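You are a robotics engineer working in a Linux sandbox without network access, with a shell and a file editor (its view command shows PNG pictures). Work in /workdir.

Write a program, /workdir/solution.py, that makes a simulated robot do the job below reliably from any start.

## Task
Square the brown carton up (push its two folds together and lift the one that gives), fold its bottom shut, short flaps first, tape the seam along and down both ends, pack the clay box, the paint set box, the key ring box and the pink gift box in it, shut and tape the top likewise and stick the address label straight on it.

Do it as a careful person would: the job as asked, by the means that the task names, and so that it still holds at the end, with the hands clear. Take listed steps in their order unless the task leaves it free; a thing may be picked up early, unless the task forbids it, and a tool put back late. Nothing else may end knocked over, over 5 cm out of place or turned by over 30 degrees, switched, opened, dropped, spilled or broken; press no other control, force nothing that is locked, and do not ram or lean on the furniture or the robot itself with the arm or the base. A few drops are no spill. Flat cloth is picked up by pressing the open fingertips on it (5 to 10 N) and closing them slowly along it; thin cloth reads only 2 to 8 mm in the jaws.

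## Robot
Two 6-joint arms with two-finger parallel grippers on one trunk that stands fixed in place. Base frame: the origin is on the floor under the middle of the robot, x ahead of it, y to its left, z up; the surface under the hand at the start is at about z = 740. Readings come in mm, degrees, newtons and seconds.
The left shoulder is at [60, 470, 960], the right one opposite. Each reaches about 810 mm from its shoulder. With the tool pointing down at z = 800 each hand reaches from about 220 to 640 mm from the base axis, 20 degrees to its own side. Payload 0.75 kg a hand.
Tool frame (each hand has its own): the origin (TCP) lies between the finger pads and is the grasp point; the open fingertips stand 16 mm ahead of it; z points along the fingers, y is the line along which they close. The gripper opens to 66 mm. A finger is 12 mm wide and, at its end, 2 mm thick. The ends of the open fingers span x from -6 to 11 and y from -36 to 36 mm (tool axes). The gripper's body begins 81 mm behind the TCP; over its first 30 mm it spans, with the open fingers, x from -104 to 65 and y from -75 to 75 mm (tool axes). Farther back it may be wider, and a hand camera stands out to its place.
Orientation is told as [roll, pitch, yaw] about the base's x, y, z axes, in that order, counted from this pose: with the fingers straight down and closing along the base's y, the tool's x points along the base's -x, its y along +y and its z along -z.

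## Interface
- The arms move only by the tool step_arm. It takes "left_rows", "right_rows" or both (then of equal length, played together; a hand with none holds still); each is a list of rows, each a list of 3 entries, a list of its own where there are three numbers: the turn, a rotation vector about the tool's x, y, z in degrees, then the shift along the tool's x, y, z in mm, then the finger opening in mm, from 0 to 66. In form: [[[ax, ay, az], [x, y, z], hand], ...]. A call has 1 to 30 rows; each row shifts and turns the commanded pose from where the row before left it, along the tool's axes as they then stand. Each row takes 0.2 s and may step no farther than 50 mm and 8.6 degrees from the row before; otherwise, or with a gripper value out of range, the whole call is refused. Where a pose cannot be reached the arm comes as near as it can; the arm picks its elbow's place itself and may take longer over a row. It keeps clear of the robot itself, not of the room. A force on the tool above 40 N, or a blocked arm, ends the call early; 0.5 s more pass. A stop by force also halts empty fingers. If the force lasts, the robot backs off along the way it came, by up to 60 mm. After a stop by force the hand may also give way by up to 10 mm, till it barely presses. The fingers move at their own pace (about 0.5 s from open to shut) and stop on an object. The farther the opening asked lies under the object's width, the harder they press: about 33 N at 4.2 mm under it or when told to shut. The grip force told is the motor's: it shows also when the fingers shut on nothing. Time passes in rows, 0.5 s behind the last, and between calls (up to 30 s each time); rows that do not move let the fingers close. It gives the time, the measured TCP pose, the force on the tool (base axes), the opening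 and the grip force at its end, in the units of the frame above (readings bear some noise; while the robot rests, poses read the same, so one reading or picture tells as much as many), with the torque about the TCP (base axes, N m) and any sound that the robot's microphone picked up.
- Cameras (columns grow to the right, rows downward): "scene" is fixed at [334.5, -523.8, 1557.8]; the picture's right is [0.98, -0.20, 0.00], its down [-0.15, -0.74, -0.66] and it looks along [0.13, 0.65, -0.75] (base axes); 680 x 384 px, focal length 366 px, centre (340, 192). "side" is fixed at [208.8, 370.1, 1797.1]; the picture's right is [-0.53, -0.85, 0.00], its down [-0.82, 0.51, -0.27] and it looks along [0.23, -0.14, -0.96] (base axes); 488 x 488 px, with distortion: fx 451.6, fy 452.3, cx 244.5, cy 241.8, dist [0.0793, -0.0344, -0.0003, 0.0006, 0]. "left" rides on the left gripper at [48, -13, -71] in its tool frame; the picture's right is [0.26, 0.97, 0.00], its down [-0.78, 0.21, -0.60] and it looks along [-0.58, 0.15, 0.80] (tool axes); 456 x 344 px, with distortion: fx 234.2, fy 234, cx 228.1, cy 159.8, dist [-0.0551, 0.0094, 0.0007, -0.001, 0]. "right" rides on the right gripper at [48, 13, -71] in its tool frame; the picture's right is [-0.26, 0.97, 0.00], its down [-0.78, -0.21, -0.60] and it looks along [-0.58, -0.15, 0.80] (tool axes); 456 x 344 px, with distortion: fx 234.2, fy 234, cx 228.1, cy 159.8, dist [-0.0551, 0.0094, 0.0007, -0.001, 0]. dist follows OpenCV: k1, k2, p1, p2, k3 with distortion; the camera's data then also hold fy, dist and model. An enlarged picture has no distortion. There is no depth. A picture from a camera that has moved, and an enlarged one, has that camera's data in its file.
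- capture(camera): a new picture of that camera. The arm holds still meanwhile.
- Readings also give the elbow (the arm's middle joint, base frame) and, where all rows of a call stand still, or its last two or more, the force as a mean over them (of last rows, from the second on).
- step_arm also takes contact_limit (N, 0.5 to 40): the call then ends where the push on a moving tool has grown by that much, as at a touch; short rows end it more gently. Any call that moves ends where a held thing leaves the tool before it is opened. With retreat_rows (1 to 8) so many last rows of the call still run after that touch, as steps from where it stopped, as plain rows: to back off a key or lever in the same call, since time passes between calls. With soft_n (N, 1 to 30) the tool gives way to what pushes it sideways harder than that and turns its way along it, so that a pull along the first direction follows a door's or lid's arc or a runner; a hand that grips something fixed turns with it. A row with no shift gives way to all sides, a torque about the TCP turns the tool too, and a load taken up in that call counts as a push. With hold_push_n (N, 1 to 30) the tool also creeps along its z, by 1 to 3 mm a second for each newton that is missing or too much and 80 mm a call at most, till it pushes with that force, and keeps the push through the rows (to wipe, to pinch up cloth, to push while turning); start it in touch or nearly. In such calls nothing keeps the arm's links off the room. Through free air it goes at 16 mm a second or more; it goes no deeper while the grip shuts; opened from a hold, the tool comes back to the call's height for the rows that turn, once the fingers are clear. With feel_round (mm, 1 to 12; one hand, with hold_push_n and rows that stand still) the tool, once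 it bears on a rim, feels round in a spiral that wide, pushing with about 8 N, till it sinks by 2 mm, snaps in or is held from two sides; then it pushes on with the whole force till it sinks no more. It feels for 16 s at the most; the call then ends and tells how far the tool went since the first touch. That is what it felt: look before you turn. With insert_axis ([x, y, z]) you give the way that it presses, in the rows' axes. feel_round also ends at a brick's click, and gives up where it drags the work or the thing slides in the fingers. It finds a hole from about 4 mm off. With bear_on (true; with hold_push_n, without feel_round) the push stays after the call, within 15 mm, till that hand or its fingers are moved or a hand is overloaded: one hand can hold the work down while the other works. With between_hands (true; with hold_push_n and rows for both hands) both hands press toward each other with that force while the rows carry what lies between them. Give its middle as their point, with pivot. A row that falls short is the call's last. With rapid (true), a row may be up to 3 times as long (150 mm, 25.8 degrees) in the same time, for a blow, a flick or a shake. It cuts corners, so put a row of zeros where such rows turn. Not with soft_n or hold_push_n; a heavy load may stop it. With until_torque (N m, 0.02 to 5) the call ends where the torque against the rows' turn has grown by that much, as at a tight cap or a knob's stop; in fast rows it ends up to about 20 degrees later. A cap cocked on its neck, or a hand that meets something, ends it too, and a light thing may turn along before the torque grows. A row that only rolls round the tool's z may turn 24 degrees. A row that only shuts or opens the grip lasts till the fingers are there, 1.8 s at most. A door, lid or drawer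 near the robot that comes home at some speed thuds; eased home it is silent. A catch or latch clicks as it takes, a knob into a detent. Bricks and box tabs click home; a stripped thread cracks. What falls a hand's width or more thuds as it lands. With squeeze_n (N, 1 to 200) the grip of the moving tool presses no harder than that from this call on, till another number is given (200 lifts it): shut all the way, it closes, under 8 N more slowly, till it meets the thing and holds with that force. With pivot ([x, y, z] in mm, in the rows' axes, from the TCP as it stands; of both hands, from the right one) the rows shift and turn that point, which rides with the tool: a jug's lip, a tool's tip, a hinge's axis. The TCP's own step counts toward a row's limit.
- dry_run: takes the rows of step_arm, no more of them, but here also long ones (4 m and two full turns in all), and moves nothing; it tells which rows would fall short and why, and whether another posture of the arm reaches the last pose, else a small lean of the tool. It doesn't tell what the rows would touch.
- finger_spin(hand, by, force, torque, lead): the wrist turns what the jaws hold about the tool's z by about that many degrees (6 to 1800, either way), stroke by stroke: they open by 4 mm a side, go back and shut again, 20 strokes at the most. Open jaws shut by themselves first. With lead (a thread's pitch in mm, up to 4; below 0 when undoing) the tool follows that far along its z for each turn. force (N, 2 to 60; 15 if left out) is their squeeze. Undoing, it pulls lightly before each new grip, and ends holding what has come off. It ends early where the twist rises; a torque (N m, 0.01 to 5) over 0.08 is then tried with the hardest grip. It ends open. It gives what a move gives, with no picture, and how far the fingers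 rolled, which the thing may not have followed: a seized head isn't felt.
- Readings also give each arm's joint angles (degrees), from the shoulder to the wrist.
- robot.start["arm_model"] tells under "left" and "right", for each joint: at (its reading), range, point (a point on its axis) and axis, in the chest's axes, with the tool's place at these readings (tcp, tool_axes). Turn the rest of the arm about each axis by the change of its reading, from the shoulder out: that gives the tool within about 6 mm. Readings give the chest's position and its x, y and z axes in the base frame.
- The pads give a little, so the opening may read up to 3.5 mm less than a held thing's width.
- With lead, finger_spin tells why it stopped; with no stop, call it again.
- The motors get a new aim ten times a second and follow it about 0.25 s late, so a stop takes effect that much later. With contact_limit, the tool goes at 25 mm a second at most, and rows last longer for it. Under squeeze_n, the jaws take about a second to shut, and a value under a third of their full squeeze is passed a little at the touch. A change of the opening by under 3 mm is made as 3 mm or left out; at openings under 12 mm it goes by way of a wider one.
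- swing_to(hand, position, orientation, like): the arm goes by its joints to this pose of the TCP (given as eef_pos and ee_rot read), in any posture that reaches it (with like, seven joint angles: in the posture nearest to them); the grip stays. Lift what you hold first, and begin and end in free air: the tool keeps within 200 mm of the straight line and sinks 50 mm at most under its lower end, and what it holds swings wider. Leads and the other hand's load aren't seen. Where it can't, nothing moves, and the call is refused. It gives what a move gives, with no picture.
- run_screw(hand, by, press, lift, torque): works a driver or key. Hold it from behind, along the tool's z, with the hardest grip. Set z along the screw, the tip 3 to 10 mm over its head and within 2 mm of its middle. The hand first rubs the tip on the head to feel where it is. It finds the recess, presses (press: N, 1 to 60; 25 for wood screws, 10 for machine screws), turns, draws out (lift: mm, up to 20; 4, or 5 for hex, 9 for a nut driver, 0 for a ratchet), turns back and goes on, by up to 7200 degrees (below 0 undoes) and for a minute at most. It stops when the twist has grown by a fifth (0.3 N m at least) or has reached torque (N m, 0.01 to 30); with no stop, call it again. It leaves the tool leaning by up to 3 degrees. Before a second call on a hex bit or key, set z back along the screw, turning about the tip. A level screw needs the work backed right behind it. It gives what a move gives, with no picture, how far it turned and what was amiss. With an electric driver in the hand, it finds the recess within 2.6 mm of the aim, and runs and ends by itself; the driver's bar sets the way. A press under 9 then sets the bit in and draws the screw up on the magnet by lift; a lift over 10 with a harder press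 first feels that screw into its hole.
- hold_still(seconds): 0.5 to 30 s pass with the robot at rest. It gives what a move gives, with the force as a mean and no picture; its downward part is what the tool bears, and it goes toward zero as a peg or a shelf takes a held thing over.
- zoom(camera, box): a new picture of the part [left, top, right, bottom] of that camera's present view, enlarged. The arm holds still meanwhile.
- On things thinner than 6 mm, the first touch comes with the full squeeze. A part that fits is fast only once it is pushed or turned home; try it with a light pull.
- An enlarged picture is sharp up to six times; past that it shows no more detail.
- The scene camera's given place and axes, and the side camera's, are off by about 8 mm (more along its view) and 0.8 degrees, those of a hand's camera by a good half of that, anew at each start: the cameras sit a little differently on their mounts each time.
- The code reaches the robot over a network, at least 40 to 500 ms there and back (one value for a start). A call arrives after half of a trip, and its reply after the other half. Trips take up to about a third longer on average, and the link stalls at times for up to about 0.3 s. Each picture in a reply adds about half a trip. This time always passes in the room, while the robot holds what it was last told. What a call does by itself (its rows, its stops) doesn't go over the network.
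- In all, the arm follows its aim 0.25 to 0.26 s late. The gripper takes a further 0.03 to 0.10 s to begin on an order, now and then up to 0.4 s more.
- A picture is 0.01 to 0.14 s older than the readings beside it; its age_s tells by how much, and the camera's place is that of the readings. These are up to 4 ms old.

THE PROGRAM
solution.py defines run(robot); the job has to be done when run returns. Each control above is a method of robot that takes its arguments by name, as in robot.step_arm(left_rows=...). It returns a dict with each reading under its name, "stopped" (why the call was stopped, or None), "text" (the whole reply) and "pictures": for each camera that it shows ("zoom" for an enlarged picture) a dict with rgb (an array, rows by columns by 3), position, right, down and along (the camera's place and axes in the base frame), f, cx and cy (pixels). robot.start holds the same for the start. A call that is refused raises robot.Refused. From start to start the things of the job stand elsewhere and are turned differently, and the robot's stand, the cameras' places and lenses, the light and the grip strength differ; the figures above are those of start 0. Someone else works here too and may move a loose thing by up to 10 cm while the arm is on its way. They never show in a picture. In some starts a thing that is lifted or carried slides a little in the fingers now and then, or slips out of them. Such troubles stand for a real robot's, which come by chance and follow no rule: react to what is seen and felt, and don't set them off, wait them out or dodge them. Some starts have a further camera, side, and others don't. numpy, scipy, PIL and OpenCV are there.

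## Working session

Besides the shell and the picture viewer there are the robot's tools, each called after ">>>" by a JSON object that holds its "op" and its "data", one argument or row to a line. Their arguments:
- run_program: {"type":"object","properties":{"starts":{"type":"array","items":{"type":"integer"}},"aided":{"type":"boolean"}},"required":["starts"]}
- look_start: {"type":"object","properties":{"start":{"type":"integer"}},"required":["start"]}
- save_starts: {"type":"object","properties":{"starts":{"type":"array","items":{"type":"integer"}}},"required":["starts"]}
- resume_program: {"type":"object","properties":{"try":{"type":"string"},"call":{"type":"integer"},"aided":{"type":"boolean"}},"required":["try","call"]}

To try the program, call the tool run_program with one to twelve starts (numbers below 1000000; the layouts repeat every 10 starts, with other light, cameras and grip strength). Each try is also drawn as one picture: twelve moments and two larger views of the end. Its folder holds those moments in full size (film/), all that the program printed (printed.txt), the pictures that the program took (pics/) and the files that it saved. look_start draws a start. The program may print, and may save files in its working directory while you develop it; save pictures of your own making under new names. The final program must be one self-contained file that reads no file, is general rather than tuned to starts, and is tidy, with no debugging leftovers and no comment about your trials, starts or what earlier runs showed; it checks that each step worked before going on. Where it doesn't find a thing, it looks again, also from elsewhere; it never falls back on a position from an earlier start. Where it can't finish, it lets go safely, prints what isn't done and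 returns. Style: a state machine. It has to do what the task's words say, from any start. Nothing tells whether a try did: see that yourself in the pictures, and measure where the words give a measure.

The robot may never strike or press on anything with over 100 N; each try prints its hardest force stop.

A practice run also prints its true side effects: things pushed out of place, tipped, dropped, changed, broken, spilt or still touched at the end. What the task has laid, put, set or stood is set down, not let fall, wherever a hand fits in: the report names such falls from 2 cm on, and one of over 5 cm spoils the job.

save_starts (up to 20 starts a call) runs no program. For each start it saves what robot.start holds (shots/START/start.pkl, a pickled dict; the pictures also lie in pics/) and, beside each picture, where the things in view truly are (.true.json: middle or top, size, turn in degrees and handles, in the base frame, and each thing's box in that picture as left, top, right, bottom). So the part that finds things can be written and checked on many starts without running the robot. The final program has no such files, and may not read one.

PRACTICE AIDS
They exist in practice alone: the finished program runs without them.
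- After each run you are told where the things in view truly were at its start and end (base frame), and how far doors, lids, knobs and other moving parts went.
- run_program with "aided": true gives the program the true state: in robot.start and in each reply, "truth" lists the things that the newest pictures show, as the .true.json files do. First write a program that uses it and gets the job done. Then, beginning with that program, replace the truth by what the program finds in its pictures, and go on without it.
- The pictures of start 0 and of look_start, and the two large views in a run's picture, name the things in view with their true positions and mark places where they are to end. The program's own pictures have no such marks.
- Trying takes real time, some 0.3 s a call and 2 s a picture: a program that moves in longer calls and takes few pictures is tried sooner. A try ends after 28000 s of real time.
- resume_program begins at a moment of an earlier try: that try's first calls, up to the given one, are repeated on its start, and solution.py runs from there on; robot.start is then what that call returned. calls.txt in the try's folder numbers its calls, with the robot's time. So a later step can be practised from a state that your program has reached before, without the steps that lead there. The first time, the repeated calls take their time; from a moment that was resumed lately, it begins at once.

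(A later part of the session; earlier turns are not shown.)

```bash
cd /workdir; cmp solution.py dev/clean_125.py && echo same; wc -l solution.py; ls runs | tail -20; cat /tmp/verify.py
```

```text
same
2049 solution.py
124_start118
124_start88
124_start92
124_start94
124_start96
124_start97
124_start98
124_start99
125_start130
125_start131
125_start132
125_start133
125_start134
125_start135
125_start136
125_start137
125_start138
125_start139
125_start141
125_start148
import sys,glob,cv2,numpy as np,json,os
run=sys.argv[1]; starts=sys.argv[2].split(',')
def crop(f,pt,size,out=250,down=None):
    j=json.load(open(f[:-3]+'json')); im=cv2.imread(f)
    R=np.array([j['right'],j['down'],j['along']]); p=np.array(j['position'])
    K=np.array([[j['f'],0,j['cx']],[0,j.get('fy',j['f']),j['cy']],[0,0,1]])
    z=np.array(pt)-p; d=np.linalg.norm(z); z/=d
    dn=np.array([0,0,-1.]) if down is None else np.array(down,float)
    x=np.cross(dn,z); x/=np.linalg.norm(x); y=np.cross(z,x)
    K2=np.array([[out*d/size,0,out/2],[0,out*d/size,out/2],[0,0,1]])
    m=cv2.initUndistortRectifyMap(K,np.array(j.get('dist',[0]*5),float),np.array([x,y,z])@R.T,K2,(out,out),cv2.CV_32FC1)
    im=cv2.remap(im,*m,cv2.INTER_CUBIC); g=150/max(40,np.percentile(im,75)); im=(im*min(2,max(1,g))).clip(0,255).astype(np.uint8)
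    cv2.putText(im,os.path.basename(f)[:-4],(3,out-5),0,.4,(0,255,255),1); return im
rows=[]
for st in starts:
    d=f'/workdir/runs/{run}_start{st}'
    F=sorted(glob.glob(d+'/pics/*.png'),key=lambda f:int(os.path.basename(f).split('_')[0]))
    k=[os.path.basename(f).split('_')[1][0] for f in F]; s=''.join(k)
    J=[json.load(open(f[:-3]+'json')) for f in F]
    def aim(i,z):
        p=np.array(J[i]['position']); a=np.array(J[i]['along']); a=a*np.cos(.227)-np.array(J[i]['down'])*np.sin(.227); return p+a*(z-p[2])/a[2], (z-p[2])/a[2]
    # end views: a left then a right picture after zooms, both about 270 mm from the carton's top
    ends={0:None,1:None}
    for i in range(20,len(F)-1):
        if s[i-1:i+2]=='zlr':
            for e,z in ((0,910),(1,835)):
                if all(abs(J[n]['position'][2]-z-191)<30 for n in (i,i+1)): ends[e]=i
    ims=[]
    for e,z in ((0,910),(1,835)):
        i=ends[e]
        for n in (i,i+1):
            pt=aim(n,z)[0]; p=np.array(J[n]['position']); h=(pt-p)*(1,1,0); h/=np.linalg.norm(h)
            ims.append(crop(F[n],pt+h*25,300))
    # last packing view: the last lone left picture before the top is taped
    lone=[i for i in range(ends[0],ends[1]) if s[i-2:i+2] in('lzll','zzll') and abs(J[i]['position'][2]-1215)<30]
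    i=lone[-1]; ims.append(crop(F[i],aim(i,871)[0]-(0,0,60),330))
    i=len(s)-1-s[::-1].index('l'); ims.append(crop(F[i],(415,-33+35*(int(st)%10==5),845),290,down=(.63,.78,0)))
    cv2.putText(ims[0],st,(5,22),0,.7,(0,255,255),2); rows.append(np.hstack(ims))
cv2.imwrite('/workdir/pics/m.png',np.vstack(rows))
```

```bash
cd /workdir; cat runs/125_start133/printed.txt; ls runs/125_start133; ls runs/125_start133/pics | tail -30; tail -5 runs/125_start133/calls.txt
```

```text
crease: a short flap is not folded against its wall
crease: a short flap is not folded against its wall
crease: a short flap is not folded against its wall
crease: a short flap is not folded against its wall
crease: a short flap is not folded against its wall
crease: a short flap is not folded against its wall
crease: a short flap is not folded against its wall
Not done: shut and tape its top; stick the label on
calls.txt
film
film.png
pics
printed.txt
solution.py
543_right.json
543_right.png
544_zoom.json
544_zoom.png
545_zoom.json
545_zoom.png
565_left.json
565_left.png
568_right.json
568_right.png
569_zoom.json
569_zoom.png
570_zoom.json
570_zoom.png
590_left.json
590_left.png
592_right.json
592_right.png
593_zoom.json
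593_zoom.png
594_zoom.json
594_zoom.png
615_left.json
615_left.png
617_right.json
617_right.png
618_zoom.json
618_zoom.png
619_zoom.json
619_zoom.png
564 1100.9 s capture
565 1101.2 s zoom
566 1101.4 s zoom
567 1104.2 s step_arm
568 1105.5 s step_arm
```

```bash
cd /workdir; python3 /tmp/verify.py 125 130,131,132,134,135,136; cp pics/m.png pics/m1.png; python3 /tmp/verify.py 125 137,138,139,148,141; cp pics/m.png pics/m2.png
```

```text
(no output)
```

View /workdir/pics/m1.png

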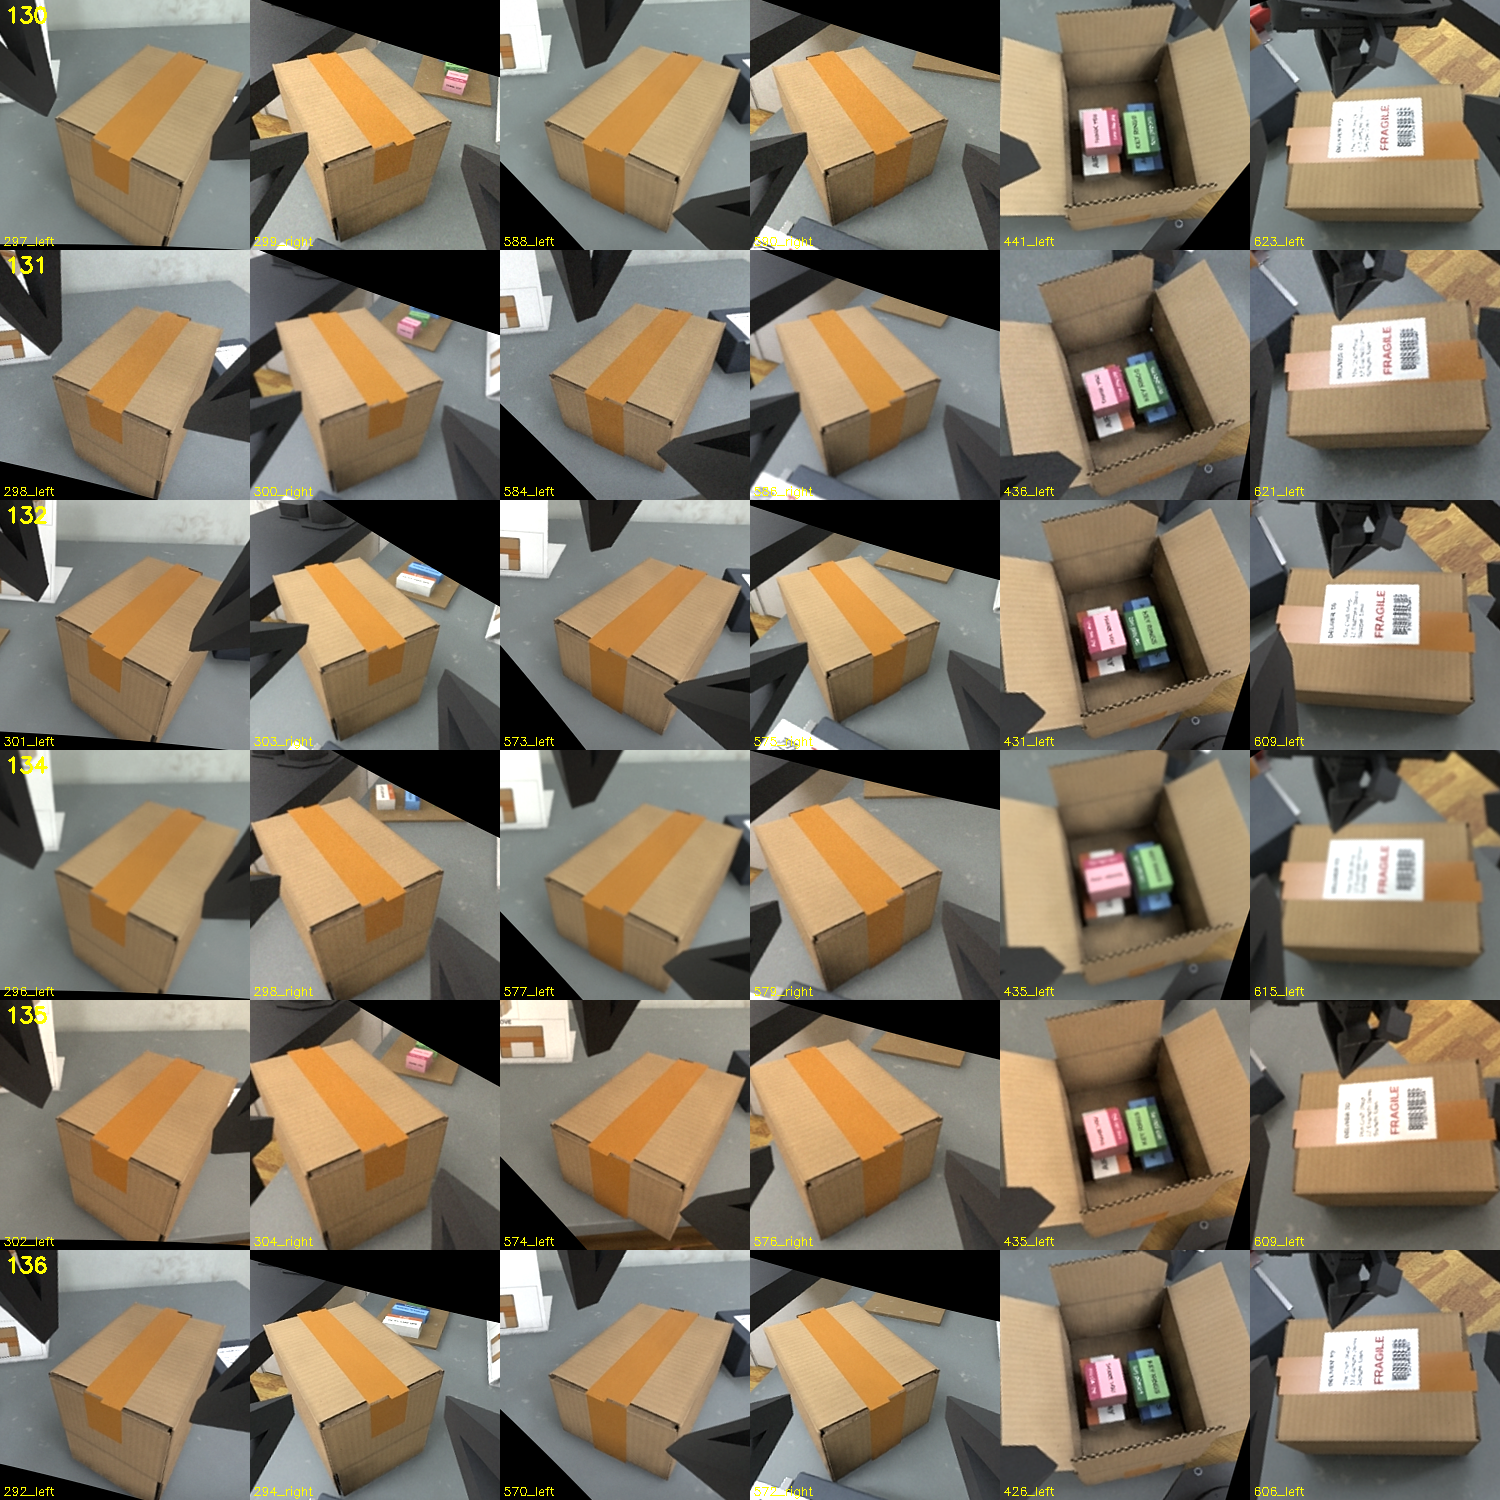

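View /workdir/pics/m2.png

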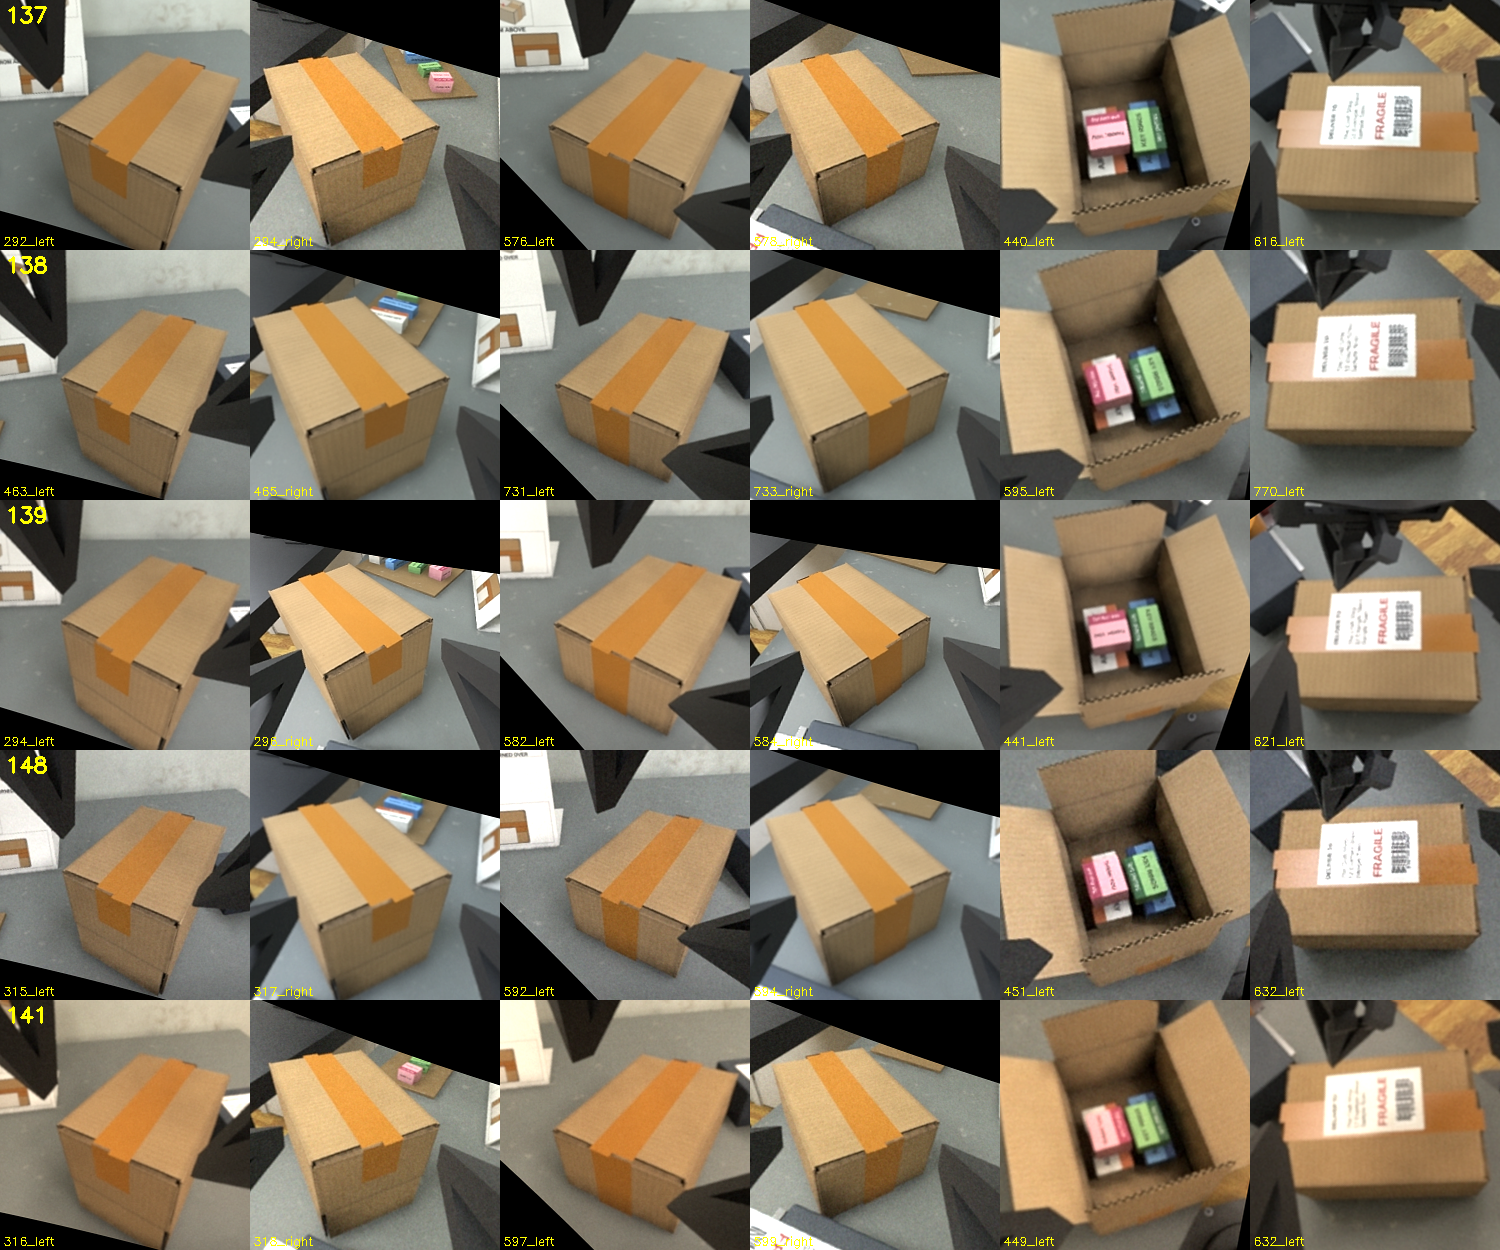

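View /workdir/runs/125_start133/film.png

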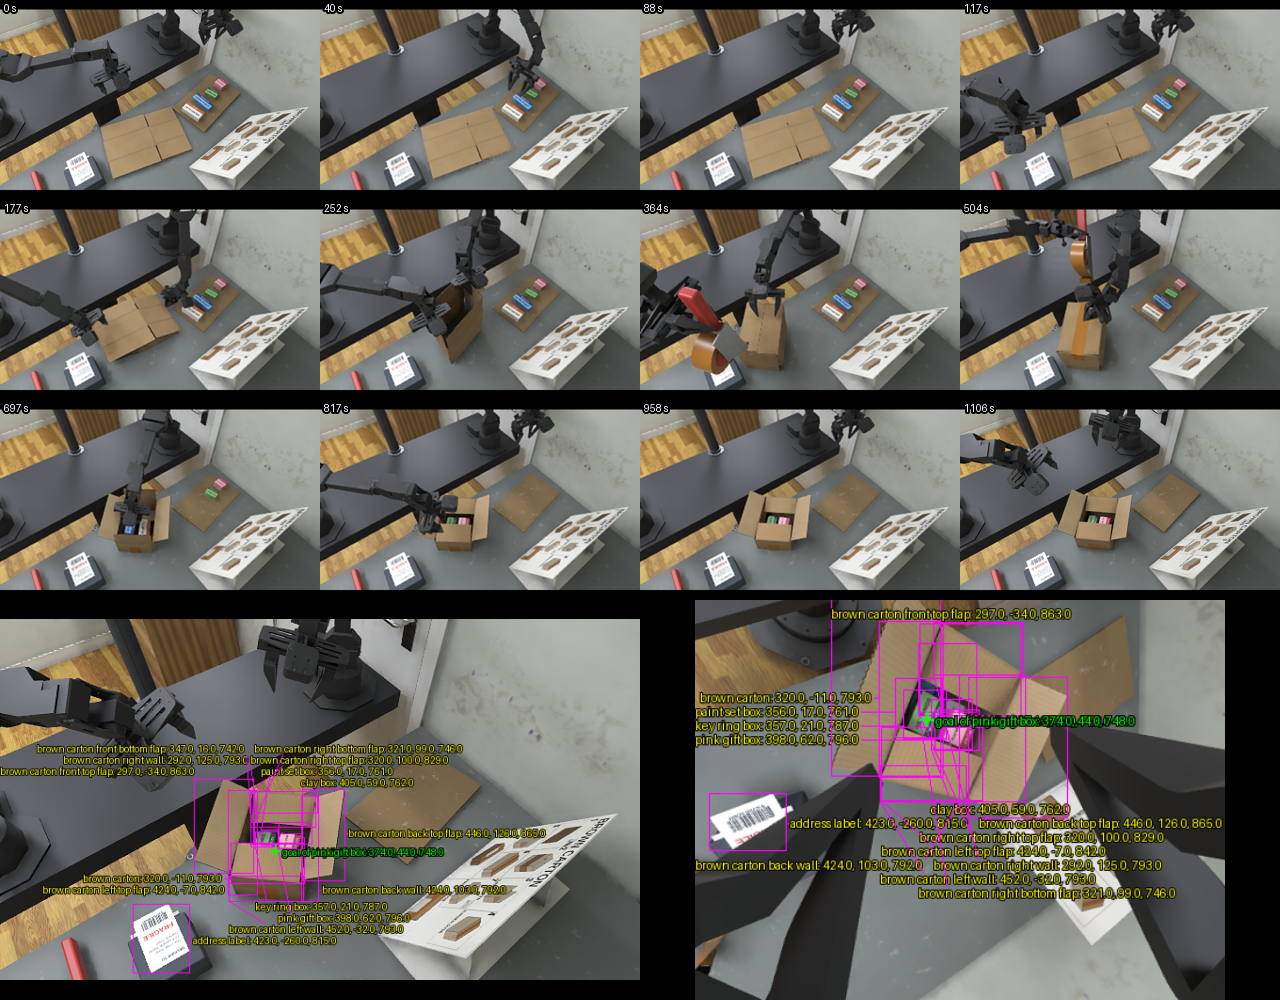

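```bash
cd /workdir; grep -n "def \|^class " solution.py | sed -n 1,200p; sed -n 385,450p runs/125_start133/calls.txt | tr '\n' ';'
```

```text
25:def vec(*values):
29:def sin(angle):
33:def cos(angle):
37:def unit(v):
41:def heading(v):
45:def from_rotvec(v):
49:def rotvec(R):
53:def rot(axis, angle):
57:def axes_zx(z, x):
64:def axes_zy(z, y):
68:def leaning(way, angle):
73:class Pose(NamedTuple):
80:    def shifted(self, by):
83:    def having(self, **changes):
87:def placed(point, R, jaw=None, push=None, spot=TIP):
92:class Block:
93:    def __init__(self, centre, size, yaw=0.):
96:    def distance(self, points, axes=3):
102:class Trouble(Exception):
106:class Stopped(Trouble):
110:class Unreachable(Trouble):
125:def chain(side, q):
137:def forward(side, q):
142:def seated(side, pose, seat, back=False):
150:def inverse(side, pose):
166:def joint_margin(q):
170:def nearest(postures, q):
182:class Arm:
185:    def __init__(self, side, reply):
196:    def read(self, reply):
201:    def q(self):
205:    def pose(self):
209:    def has_dropped(self):
212:    def at(self, q):
215:    def point(self, spot):
218:    def adopt(self):
224:    def torques(self):
236:    def lead(self):
242:    def pressing(self, way):
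247:    def postures(self, pose, bent=None, margin=0):
251:    def solve(self, pose, near=None):
257:    def check(self, path):
264:    def row(self, pose):
276:    def line(self, poses, step, turn, start=None):
286:def filled(pose, before):
291:def rows_between(a, b, step, turn):
295:def between(a, b, rows):
301:class Arms:
304:    def __init__(self, robot):
310:    def call(self, name, **arguments):
326:    def heard(self, sound):
329:    def play(self, paths, **options):
338:    def move(self, side, *poses, step=20, turn=6, **options):
341:    def move_both(self, *pairs, step=20, turn=6, **options):
352:    def shift(self, side, *shifts, **options):
357:    def grip(self, side, jaw, **options):
360:    def swing(self, side, q):
371:    def settle(self, *sides, within=1.2):
393:def lattice(low, high, step=14):
406:def fingers(jaw):
410:def clearance(pose, blocks, behind=0):
417:def arm_balls(side, q, jaw, held):
430:class Space:
433:    def __init__(self, arm, other, blocks, jaw):
439:    def room(self, q):
449:    def way(self, start, end):
453:        def needed(q):
456:        def free(a, b):
460:        def branch(tree, q):
485:def joint_path(arm, way, jaw, step=42, turn=7.5):
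504:def solid(low, high):
508:def posed(shape, origin, R):
514:def points_of(shape, which, where):
518:def struck(shape, eye, points):
528:def outline(shape, eye, step):
549:def ramp(value, low, high):
553:class View:
556:    def __init__(self, camera, picture):
575:    def project(self, points, pose=None):
586:    def cover(self, points):
592:    def ink(self, colour):
598:    def sample(self, colour, pixels):
603:    def edges(self, shape, colour, reach, step):
626:class Edges(NamedTuple):
634:class Fit(NamedTuple):
641:def kraft(view):
646:def search(views, model, starts, colour, reach, pace):
664:def fit(views, model, x, spread, colour, reaches=(16, 9, 5, 3, 3), step=7, cameras=None, marks=None):
672:    def misses(x):
702:def tube(skew, upper=(0, 0, 0, 0), lower=(0, 0, 0, 0)):
725:class Carton:
731:    def __init__(self, stance, x, y, heading, skew=90., *flaps):
739:    def point(self, s, w, z):
742:    def folded(self, *flaps, skew=None):
745:    def toward(self, other, share):
749:    def shape(self):
756:    def block(self):
760:def bounds(shape, yaw):
767:def lying_carton(x):
771:def green_over(view):
775:def blue(view):
779:def green(view):
783:def pink(view):
789:def red(view):
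793:def white(view):
797:def white_and_orange(view):
802:def brightness(view):
806:def warmth(view):
810:def amber(view):
814:def disc(centre, radius, thickness=1):
819:def box(size):
823:class Kind(NamedTuple):
830:    def at(self, x):
850:def hanging_label(x):
860:def locate(views, name, near, reach):
867:def locate_carton(views, guesses):
872:    def model(x):
875:    def fitted(some):
883:def room_taken(name, x):
896:def nudged(pose, error):
901:class Rig(Arms):
904:    def __init__(self, robot):
916:    def blocks(self, but=()):
919:    def space(self, side, jaw):
922:    def go_posture(self, side, q, jaw=None, step=42, turn=7.5):
937:    def bend_wrist(self, side, bent, **pace):
943:    def go(self, side, pose, bent=1):
950:    def camera_pose(self, view):
959:    def prepared(self, view):
978:    def picture(self, camera):
981:    def close_ups(self, point, size):
994:    def viewpoint(self, side, point, bearing, slope, spin, distance):
1001:    def look(self, side, point, bearing, slope, distance):
1015:    def park(self, *sides):
1019:    def fingertips(self, side, views):
1032:    def fit_errors(self, views, carton):
1037:        def cameras(x):
1042:        def marks():
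1061:def raised(side, pose, height, lean=15):
1067:def pressers(carton, push, lift=0, came_from=None):
1076:def chisels(carton, angle, aside, off=0., lifts=(0., 0.), effort=1.):
1078:    def by_angle(angles, values):
1092:def opening_path(flat, goal, aside, angles, lifts=(0., 0.)):
1098:def on_flap(hinge, out, angle, radius, off):
1103:def end_holders(carton, skew, jaw):
1109:def straddlers(carton, inside, depth, jaw=66):
1116:def folder(carton, side, angle, radius=50, off=0, push=0):
1124:def seam_holder(carton, aside, height, push=0):
1129:def top_holder(carton, height, push=0):
1135:def flippers(carton, z, turn, pitch, off=0, push=8):
1144:def spreaders(carton, angle, radius=52, push=0):
1160:class Grasp(NamedTuple):
1168:    def gun(self):
1172:    def point(self, in_gun):
1175:    def hand(self, roller, R, push=ZERO):
1183:def propping(place, home, grasp, lift):
1197:def taping(carton, grasp, s, height, lean, push=ZERO, roll=0, aside=0):
1204:def label_holder(edge, heading, slope, jaw):
1225:def check(condition, complaint):
1230:class Job(Rig):
1233:    def __init__(self, robot):
1256:    def expect(self, carton, *or_else):
1260:    def note(self, name, x):
1264:    def find(self, name, side, near, reach, views=(), distance=330):
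1279:    def see_carton(self, *others, sides=SIDES):
1298:    def calibrate(self):
1322:    def survey(self):
1339:    def elbow_room(self, pairs):
1343:    def opened_place(self, aside):
1349:    def room_to_open(self, flat, goal, aside):
1355:    def slide(self):
1362:        def room(place, aside):
1383:    def chisel_edges(self):
1386:    def part_walls(self):
1390:        def span():
1393:        def let_go(complaint):
1415:    def square(self):
1436:    def stand_up(self):
1443:        def hand(point, pitch, jaw, carton=lying):
1465:    def true_up(self):
1487:    def taping_place(self):
1498:    def crease(self):
1515:    def take_between_hands(self, z, turn):
1522:    def release_between_hands(self, z):
1527:    def realign(self):
1536:    def fold_long_flaps(self):
1540:        def hand(side, share, off=-2):
1568:    def shut(self):
1590:    def hold_gun(self, grasp):
1595:    def roll(self, *stops, step=6, turn=2.5):
1599:    def roller_height(self):
1602:    def see_grasp(self, view, under_way=True):
1608:        def model(x):
1612:        def fitted(start, sink):
1622:    def see_seam(self, first=-100):
1636:    def gun_path(self, place, grasp, lift):
1644:    def fetch_gun(self):
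1664:    def carry_gun(self, *stop):
1668:    def press_wall(self, end, leans, zigzag, spare):
1673:        def press(*stops, step=3):
385 768.3 s step_arm;386 771.6 s step_arm;387 773.5 s step_arm;388 773.7 s capture;389 773.9 s zoom;390 774.2 s zoom;391 775.7 s step_arm;392 775.9 s capture;393 776.9 s step_arm;394 777.0 s capture;395 779.8 s step_arm;396 780.0 s capture;397 780.2 s zoom;398 780.4 s zoom;399 785.5 s step_arm;400 788.2 s step_arm;401 793.5 s step_arm;402 795.0 s step_arm;403 797.3 s step_arm;404 798.4 s step_arm;405 800.0 s step_arm;406 801.7 s step_arm;407 803.3 s step_arm;408 805.0 s step_arm;409 806.5 s step_arm;410 807.5 s step_arm;411 809.2 s step_arm;412 810.8 s step_arm;413 812.5 s step_arm;414 814.2 s step_arm;415 817.3 s step_arm;416 820.4 s step_arm;417 822.6 s step_arm;418 822.8 s capture;419 825.5 s step_arm;420 825.7 s capture;421 826.0 s zoom;422 826.2 s zoom;423 831.2 s step_arm;424 833.9 s step_arm;425 839.1 s step_arm;426 841.1 s step_arm;427 843.4 s step_arm;428 844.5 s step_arm;429 846.1 s step_arm;430 847.8 s step_arm;431 849.4 s step_arm;432 851.1 s step_arm;433 852.6 s step_arm;434 853.6 s step_arm;435 855.3 s step_arm;436 856.9 s step_arm;437 858.6 s step_arm;438 860.2 s step_arm;439 863.3 s step_arm;440 866.4 s step_arm;441 868.7 s step_arm;442 868.9 s capture;443 871.7 s step_arm;444 871.8 s capture;445 872.0 s zoom;446 872.3 s zoom;447 877.2 s step_arm;448 879.9 s step_arm;449 885.3 s step_arm;450 886.9 s step_arm;
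```

```bash
cd /workdir; sed -n 1,25p solution.py; sed -n 1058,1160p solution.py; sed -n 1210,1300p solution.py
```

```text
"""Square, shut, tape, pack and label a carton with two arms.

The job is a state machine (class Job). It stands on four layers: geometry, a controller for the soft arms,
a planner for moves through free air, and vision that fits the outlines of known shapes to the pictures.
Lengths are in mm, angles in degrees, forces in newtons; vectors are in the base frame unless said otherwise.
"""
import math
from collections import Counter
from contextlib import suppress
from typing import NamedTuple

import cv2
import numpy as np
from scipy.spatial.transform import Rotation

# ------------------------------------------------------------------------------------------------------------- geometry

X, Y, Z = np.eye(3)
ZERO = np.zeros(3)
DOWN = np.diag([-1., 1., -1.])
TIP = np.array([0., 0., 16.])
norm = np.linalg.norm


def vec(*values):
CHISEL_EDGES = vec(0, -2, 16), vec(0, -33, 16)


def raised(side, pose, height, lean=15):
    """The pose with its fingertips higher, leaning toward the shoulder to stay in reach."""
    tip = pose.p + pose.R @ TIP
    return placed(tip + Z * height, rot(np.cross(Z, SHOULDER[side] - tip), lean) @ pose.R, pose.jaw, ZERO)


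def pressers(carton, push, lift=0, came_from=None):
    """Both hands' open fingertips on the flat carton; they lean into the way that they have come."""
    R, poses = rot(Z, carton.heading - 90) @ DOWN, []
    for s in (30, -180):
        way = carton.point(s, 0, 0) - (came_from or carton).point(s, 0, 0)
        poses.append(placed(carton.point(s, 0, TABLE + 9 + lift), R, 66, way * 3 / max(norm(way), 8) - Z * push))
    return poses


def chisels(carton, angle, aside, off=0., lifts=(0., 0.), effort=1.):
    """The left fingers, shut, at the fold on the table; one right finger in the notch of the fold that rises."""
    def by_angle(angles, values):
        return np.interp(angle, angles, values)

    square = rot(Z, carton.heading - 90)
    along = carton.t * by_angle((20, 35, 60, 90, 104, 115), (17, 9, 6, 2.5, 2, 0)) * effort
    down = Z * by_angle((15, 35, 60, 90, 130), (0, 3, 9, 14, 12)) * effort
    notch = carton.point(-LENGTH / 2 - WIDTH * cos(angle) - 1.5 * sin(angle) - off, aside,
                         TABLE + CARD + WIDTH * sin(angle) + lifts[1])
    return (placed(carton.point(LENGTH / 2 + off, aside, TABLE + by_angle((20, 30, 60), (2.5, 5.5, 9.5)) + lifts[0]),
                   square @ rot(X, -by_angle((65, 100), (28, 41))) @ DOWN, 0, -along, spot=CHISEL_EDGES[0]),
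            placed(notch, square @ rot(X, by_angle((8, 45, 90), (15, 40, 45))) @ DOWN, 66, along - down,
                   spot=CHISEL_EDGES[1]))


def opening_path(flat, goal, aside, angles, lifts=(0., 0.)):
    """The chisels at each angle, while the carton is taken from where it lay to the goal."""
    start = max(34, flat.skew)
    return [chisels(flat.toward(goal, ramp(angle, start, start + 38)), angle, aside, 0, lifts) for angle in angles]


def on_flap(hinge, out, angle, radius, off):
    """A point `off` outside a flap that is folded inward by the angle; `out` is its wall's outward direction."""
    return hinge + out * (off * cos(angle) - radius * sin(angle)) + Z * (radius * cos(angle) + off * sin(angle))


def end_holders(carton, skew, jaw):
    """Both hands round the short flaps, their tips on the end walls, which they turn to the skew."""
    R = rot(Z, skew - 90) @ axes_zx(leaning(-carton.w, 13), -carton.w)
    return [placed(carton.point(end * (LENGTH + CARD) / 2, 0, carton.short_hinge - 6), R, jaw) for end in (1, -1)]


def straddlers(carton, inside, depth, jaw=66):
    """Both hands astride the end walls, their middles `inside` them and their tips `depth` under the hinges."""
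    R = axes_zx(leaning(-carton.w, 13 if carton.flaps[3] > -30 else 20), -carton.w)
    return [placed(carton.point(end * (LENGTH / 2 - inside), 18, carton.short_hinge - depth), R, jaw)
            for end in (1, -1)]


def folder(carton, side, angle, radius=50, off=0, push=0):
    """A hand's shut fingertips on a long flap: the left ones on the back flap, the right ones on the front flap."""
    out, lean = carton.w * -MIRROR[side], np.interp(angle, (0, 90), (29, 42))
    R = axes_zy(leaning(carton.t * -MIRROR[side], 25) * cos(lean) - out * sin(lean), carton.w)
    point = on_flap(carton.point(-15, 0, carton.long_hinge) + out * 76.75, out, angle, radius, off + 5.5)
    return placed(point, R, 0, -push * (out * cos(angle) + Z * sin(angle)))


def seam_holder(carton, aside, height, push=0):
    """The open left hand with a fingertip on each long flap."""
    return placed(carton.point(42, aside, carton.top + height), axes_zx(leaning(carton.t, 35), carton.t), 66, -Z * push)


def top_holder(carton, height, push=0):
    """The shut left fingers on the middle of the taped carton, from behind, clear of the gun."""
    way = rot(Z, -66) @ carton.t
    return placed(carton.point(-5, 15, carton.top + height), axes_zx(leaning(way, 42), way), 0, -Z * push)


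def flippers(carton, z, turn, pitch, off=0, push=8):
    """The shut left fingers as a pivot on the back wall; the open right ones on the front wall turn the carton."""
    w = carton.w
    R = rot(w, turn - 160) @ axes_zx(w, -Z)
    R = R @ rot(Y, -pitch * np.sign(R[2, 0]))
    return (placed(carton.point(0, 82.5 + off, z), axes_zx(-w - .75 * carton.t - .6 * Z, -Z), 0, -w * push),
            placed(carton.point(0, -78.5 - off - 6 * sin(pitch), z), R, 66, w * push))


def spreaders(carton, angle, radius=52, push=0):
    """Both hands' open fingertips on the inside of the long flaps."""
    return [placed(on_flap(carton.point(0, 75 * side, carton.long_hinge), out, angle, radius, -7),
                   axes_zx(leaning(out, np.interp(angle, (-60, 0), (30, 22))), -carton.w), 66,
                   push * (out * cos(angle) + Z * sin(angle)))
            for side in (1, -1) for out in [carton.w * side]]


# ------------------------------------------------------------------------------------------- the tape gun and the label

NIP = vec(0, 0, 8)  # where the gun's handle lies between the pads
GUN_BALLS = np.array([(190, -28, 0, 36), (157, -18, 0, 38), (84, 25, 0, 66), (14, 0, 0, 30), (-86, 0, 0, 24)], float)
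GUN_MASS, GUN_CENTRE = .66, vec(70, 16.5, -3)
GUN_UP = vec(5, 10, 80, 84, 60, -95)  # a posture on the way to the gates in which the gun keeps hanging


class Grasp(NamedTuple):
# -------------------------------------------------------------------------------------------------------------- the job

GOALS = SQUARED, BOTTOM, PACKED, TOP, LABELLED = ('square the carton up', 'shut and tape its bottom', 'pack the boxes',
                                                  'shut and tape its top', 'stick the label on')
CARTON = 'carton'
BOXES = (CLAY, PAINT, KEYS, GIFT)
SLOTS = {CLAY: (34, 7, 8), PAINT: (-33, 7, -8), GIFT: (32, 39, 0), KEYS: (-28, 35, 0)}  # aside, floor, the hand's tilt
FIRST_FOLD_PUSH, FOLD_PUSH = 9.5, 3  # at which a long flap gives
WALL_PUSH = 5.6  # with which the tape is pressed on to the end walls
GIVING = (0, .5, 2, 4.5, 7.5), (0, 2.7, 8.7, 16.3, 23.5)  # how far the gun prises the jaws open, and turns in them
LABEL_ASIDE = -18  # from the seam
SIGHTS = ((120, 40, 90), (180, 40, 120), (200, 40, -120), (60, 55, 30), (100, 40, -90), (140, 40, -60),
          (140, 40, -30), (80, 40, 90), (80, 40, 120))  # bearing, slope and spin of the left camera in calibrating


def check(condition, complaint):
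    if not condition:
        raise Trouble(complaint)


class Job(Rig):
    """Each state does one step, checks it and returns the next state."""

    def __init__(self, robot):
        super().__init__(robot)
        self.carton = None
        self.or_else = ()  # how the carton lies if it has not been stood up
        self.place = {}  # of the things: x, y, heading, height
        self.tries = 0  # how often the present step has failed
        self.drags = 0  # how often in a row the flat carton has been dragged
        self.aside = 0  # how far from the middle of the folds the hands take the flat carton
        self.table_error = np.zeros(2)  # how much too high each hand takes the table to be
        self.front = None  # the table reaches at least this near to the robot
        self.home = None  # where the tape gun belongs
        self.grasp = None  # of the tape gun, while it is held
        self.snug = None  # the jaws' opening while the gun hangs straight
        self.taped = set()  # the carton's stances in which the gun has been over it
        self.label_error = None  # how far the label in the hand is shifted and turned
        self.resumption = None  # the state to go on with after a mishap
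        self.unpacked = list(BOXES)
        self.colours_inside = dict.fromkeys(BOXES, 0)  # the area of each box's colour that shows inside the carton
        self.done = set()
        self.state = self.calibrate

    # ---- knowing where things are

    def expect(self, carton, *or_else):
        self.carton, self.or_else = carton, or_else
        self.obstacles[CARTON] = carton.block

    def note(self, name, x):
        self.place[name] = x
        self.obstacles[name] = room_taken(name, x)

    def find(self, name, side, near, reach, views=(), distance=330):
        """Find a thing in the views given; look again from other sides until it is plain to see."""
        views = list(views)
        for bearing, slope in ((180, 85), (200, 55), (140, 60), (250, 65), (100, 70), (None, None)):
            if views:
                result = locate(views, name, near, reach)
                enough = np.interp(len(views), (2, 6), (.6, .45))
                if result.share > enough and result.count > 45 and result.doubt[:2].max() < 2:
                    return self.note(name, result.x)
                if result.share > .4:
                    near = result.x
            if slope:
                views += self.look(side, vec(*near[:2], KINDS[name].height), bearing * -MIRROR[side], slope, distance)
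        raise Trouble(f'the {name} is not to be seen')

    def see_carton(self, *others, sides=SIDES):
        """Measure the carton, which is as expected or like one of the others, though perhaps shifted."""
        guesses, views = (self.carton, *others, *self.or_else), []
        middle = self.carton.block.centre + Z * self.carton.block.half[2] / 2
        for bearing, slope, enough in ((125, 62, .53), (170, 50, .47), (85, 50, .42)):
            for side in sides:
                views += self.look(side, middle, bearing * -MIRROR[side], slope, 390)
            views += self.close_ups(middle, 520)
            results = {stance: locate_carton(views, [guess for guess in guesses if guess.stance == stance])
                       for stance in {guess.stance for guess in guesses}}
            stance = max(results, key=lambda stance: results[stance].share + .05 * (stance == self.carton.stance))
            result = results[stance]
            if result.share > enough and result.doubt[:2].max() < 2:
                self.expect(Carton(stance, *result.x))
                return self.carton
        raise Trouble('the carton is not to be seen')

    # ---- getting ready

    def calibrate(self):
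        """Learn the errors of the arms and the cameras from many views of the flat carton."""
        self.obstacles = {'things': Block((500, 0, TABLE + 40), (500, 1300, 90))}
```

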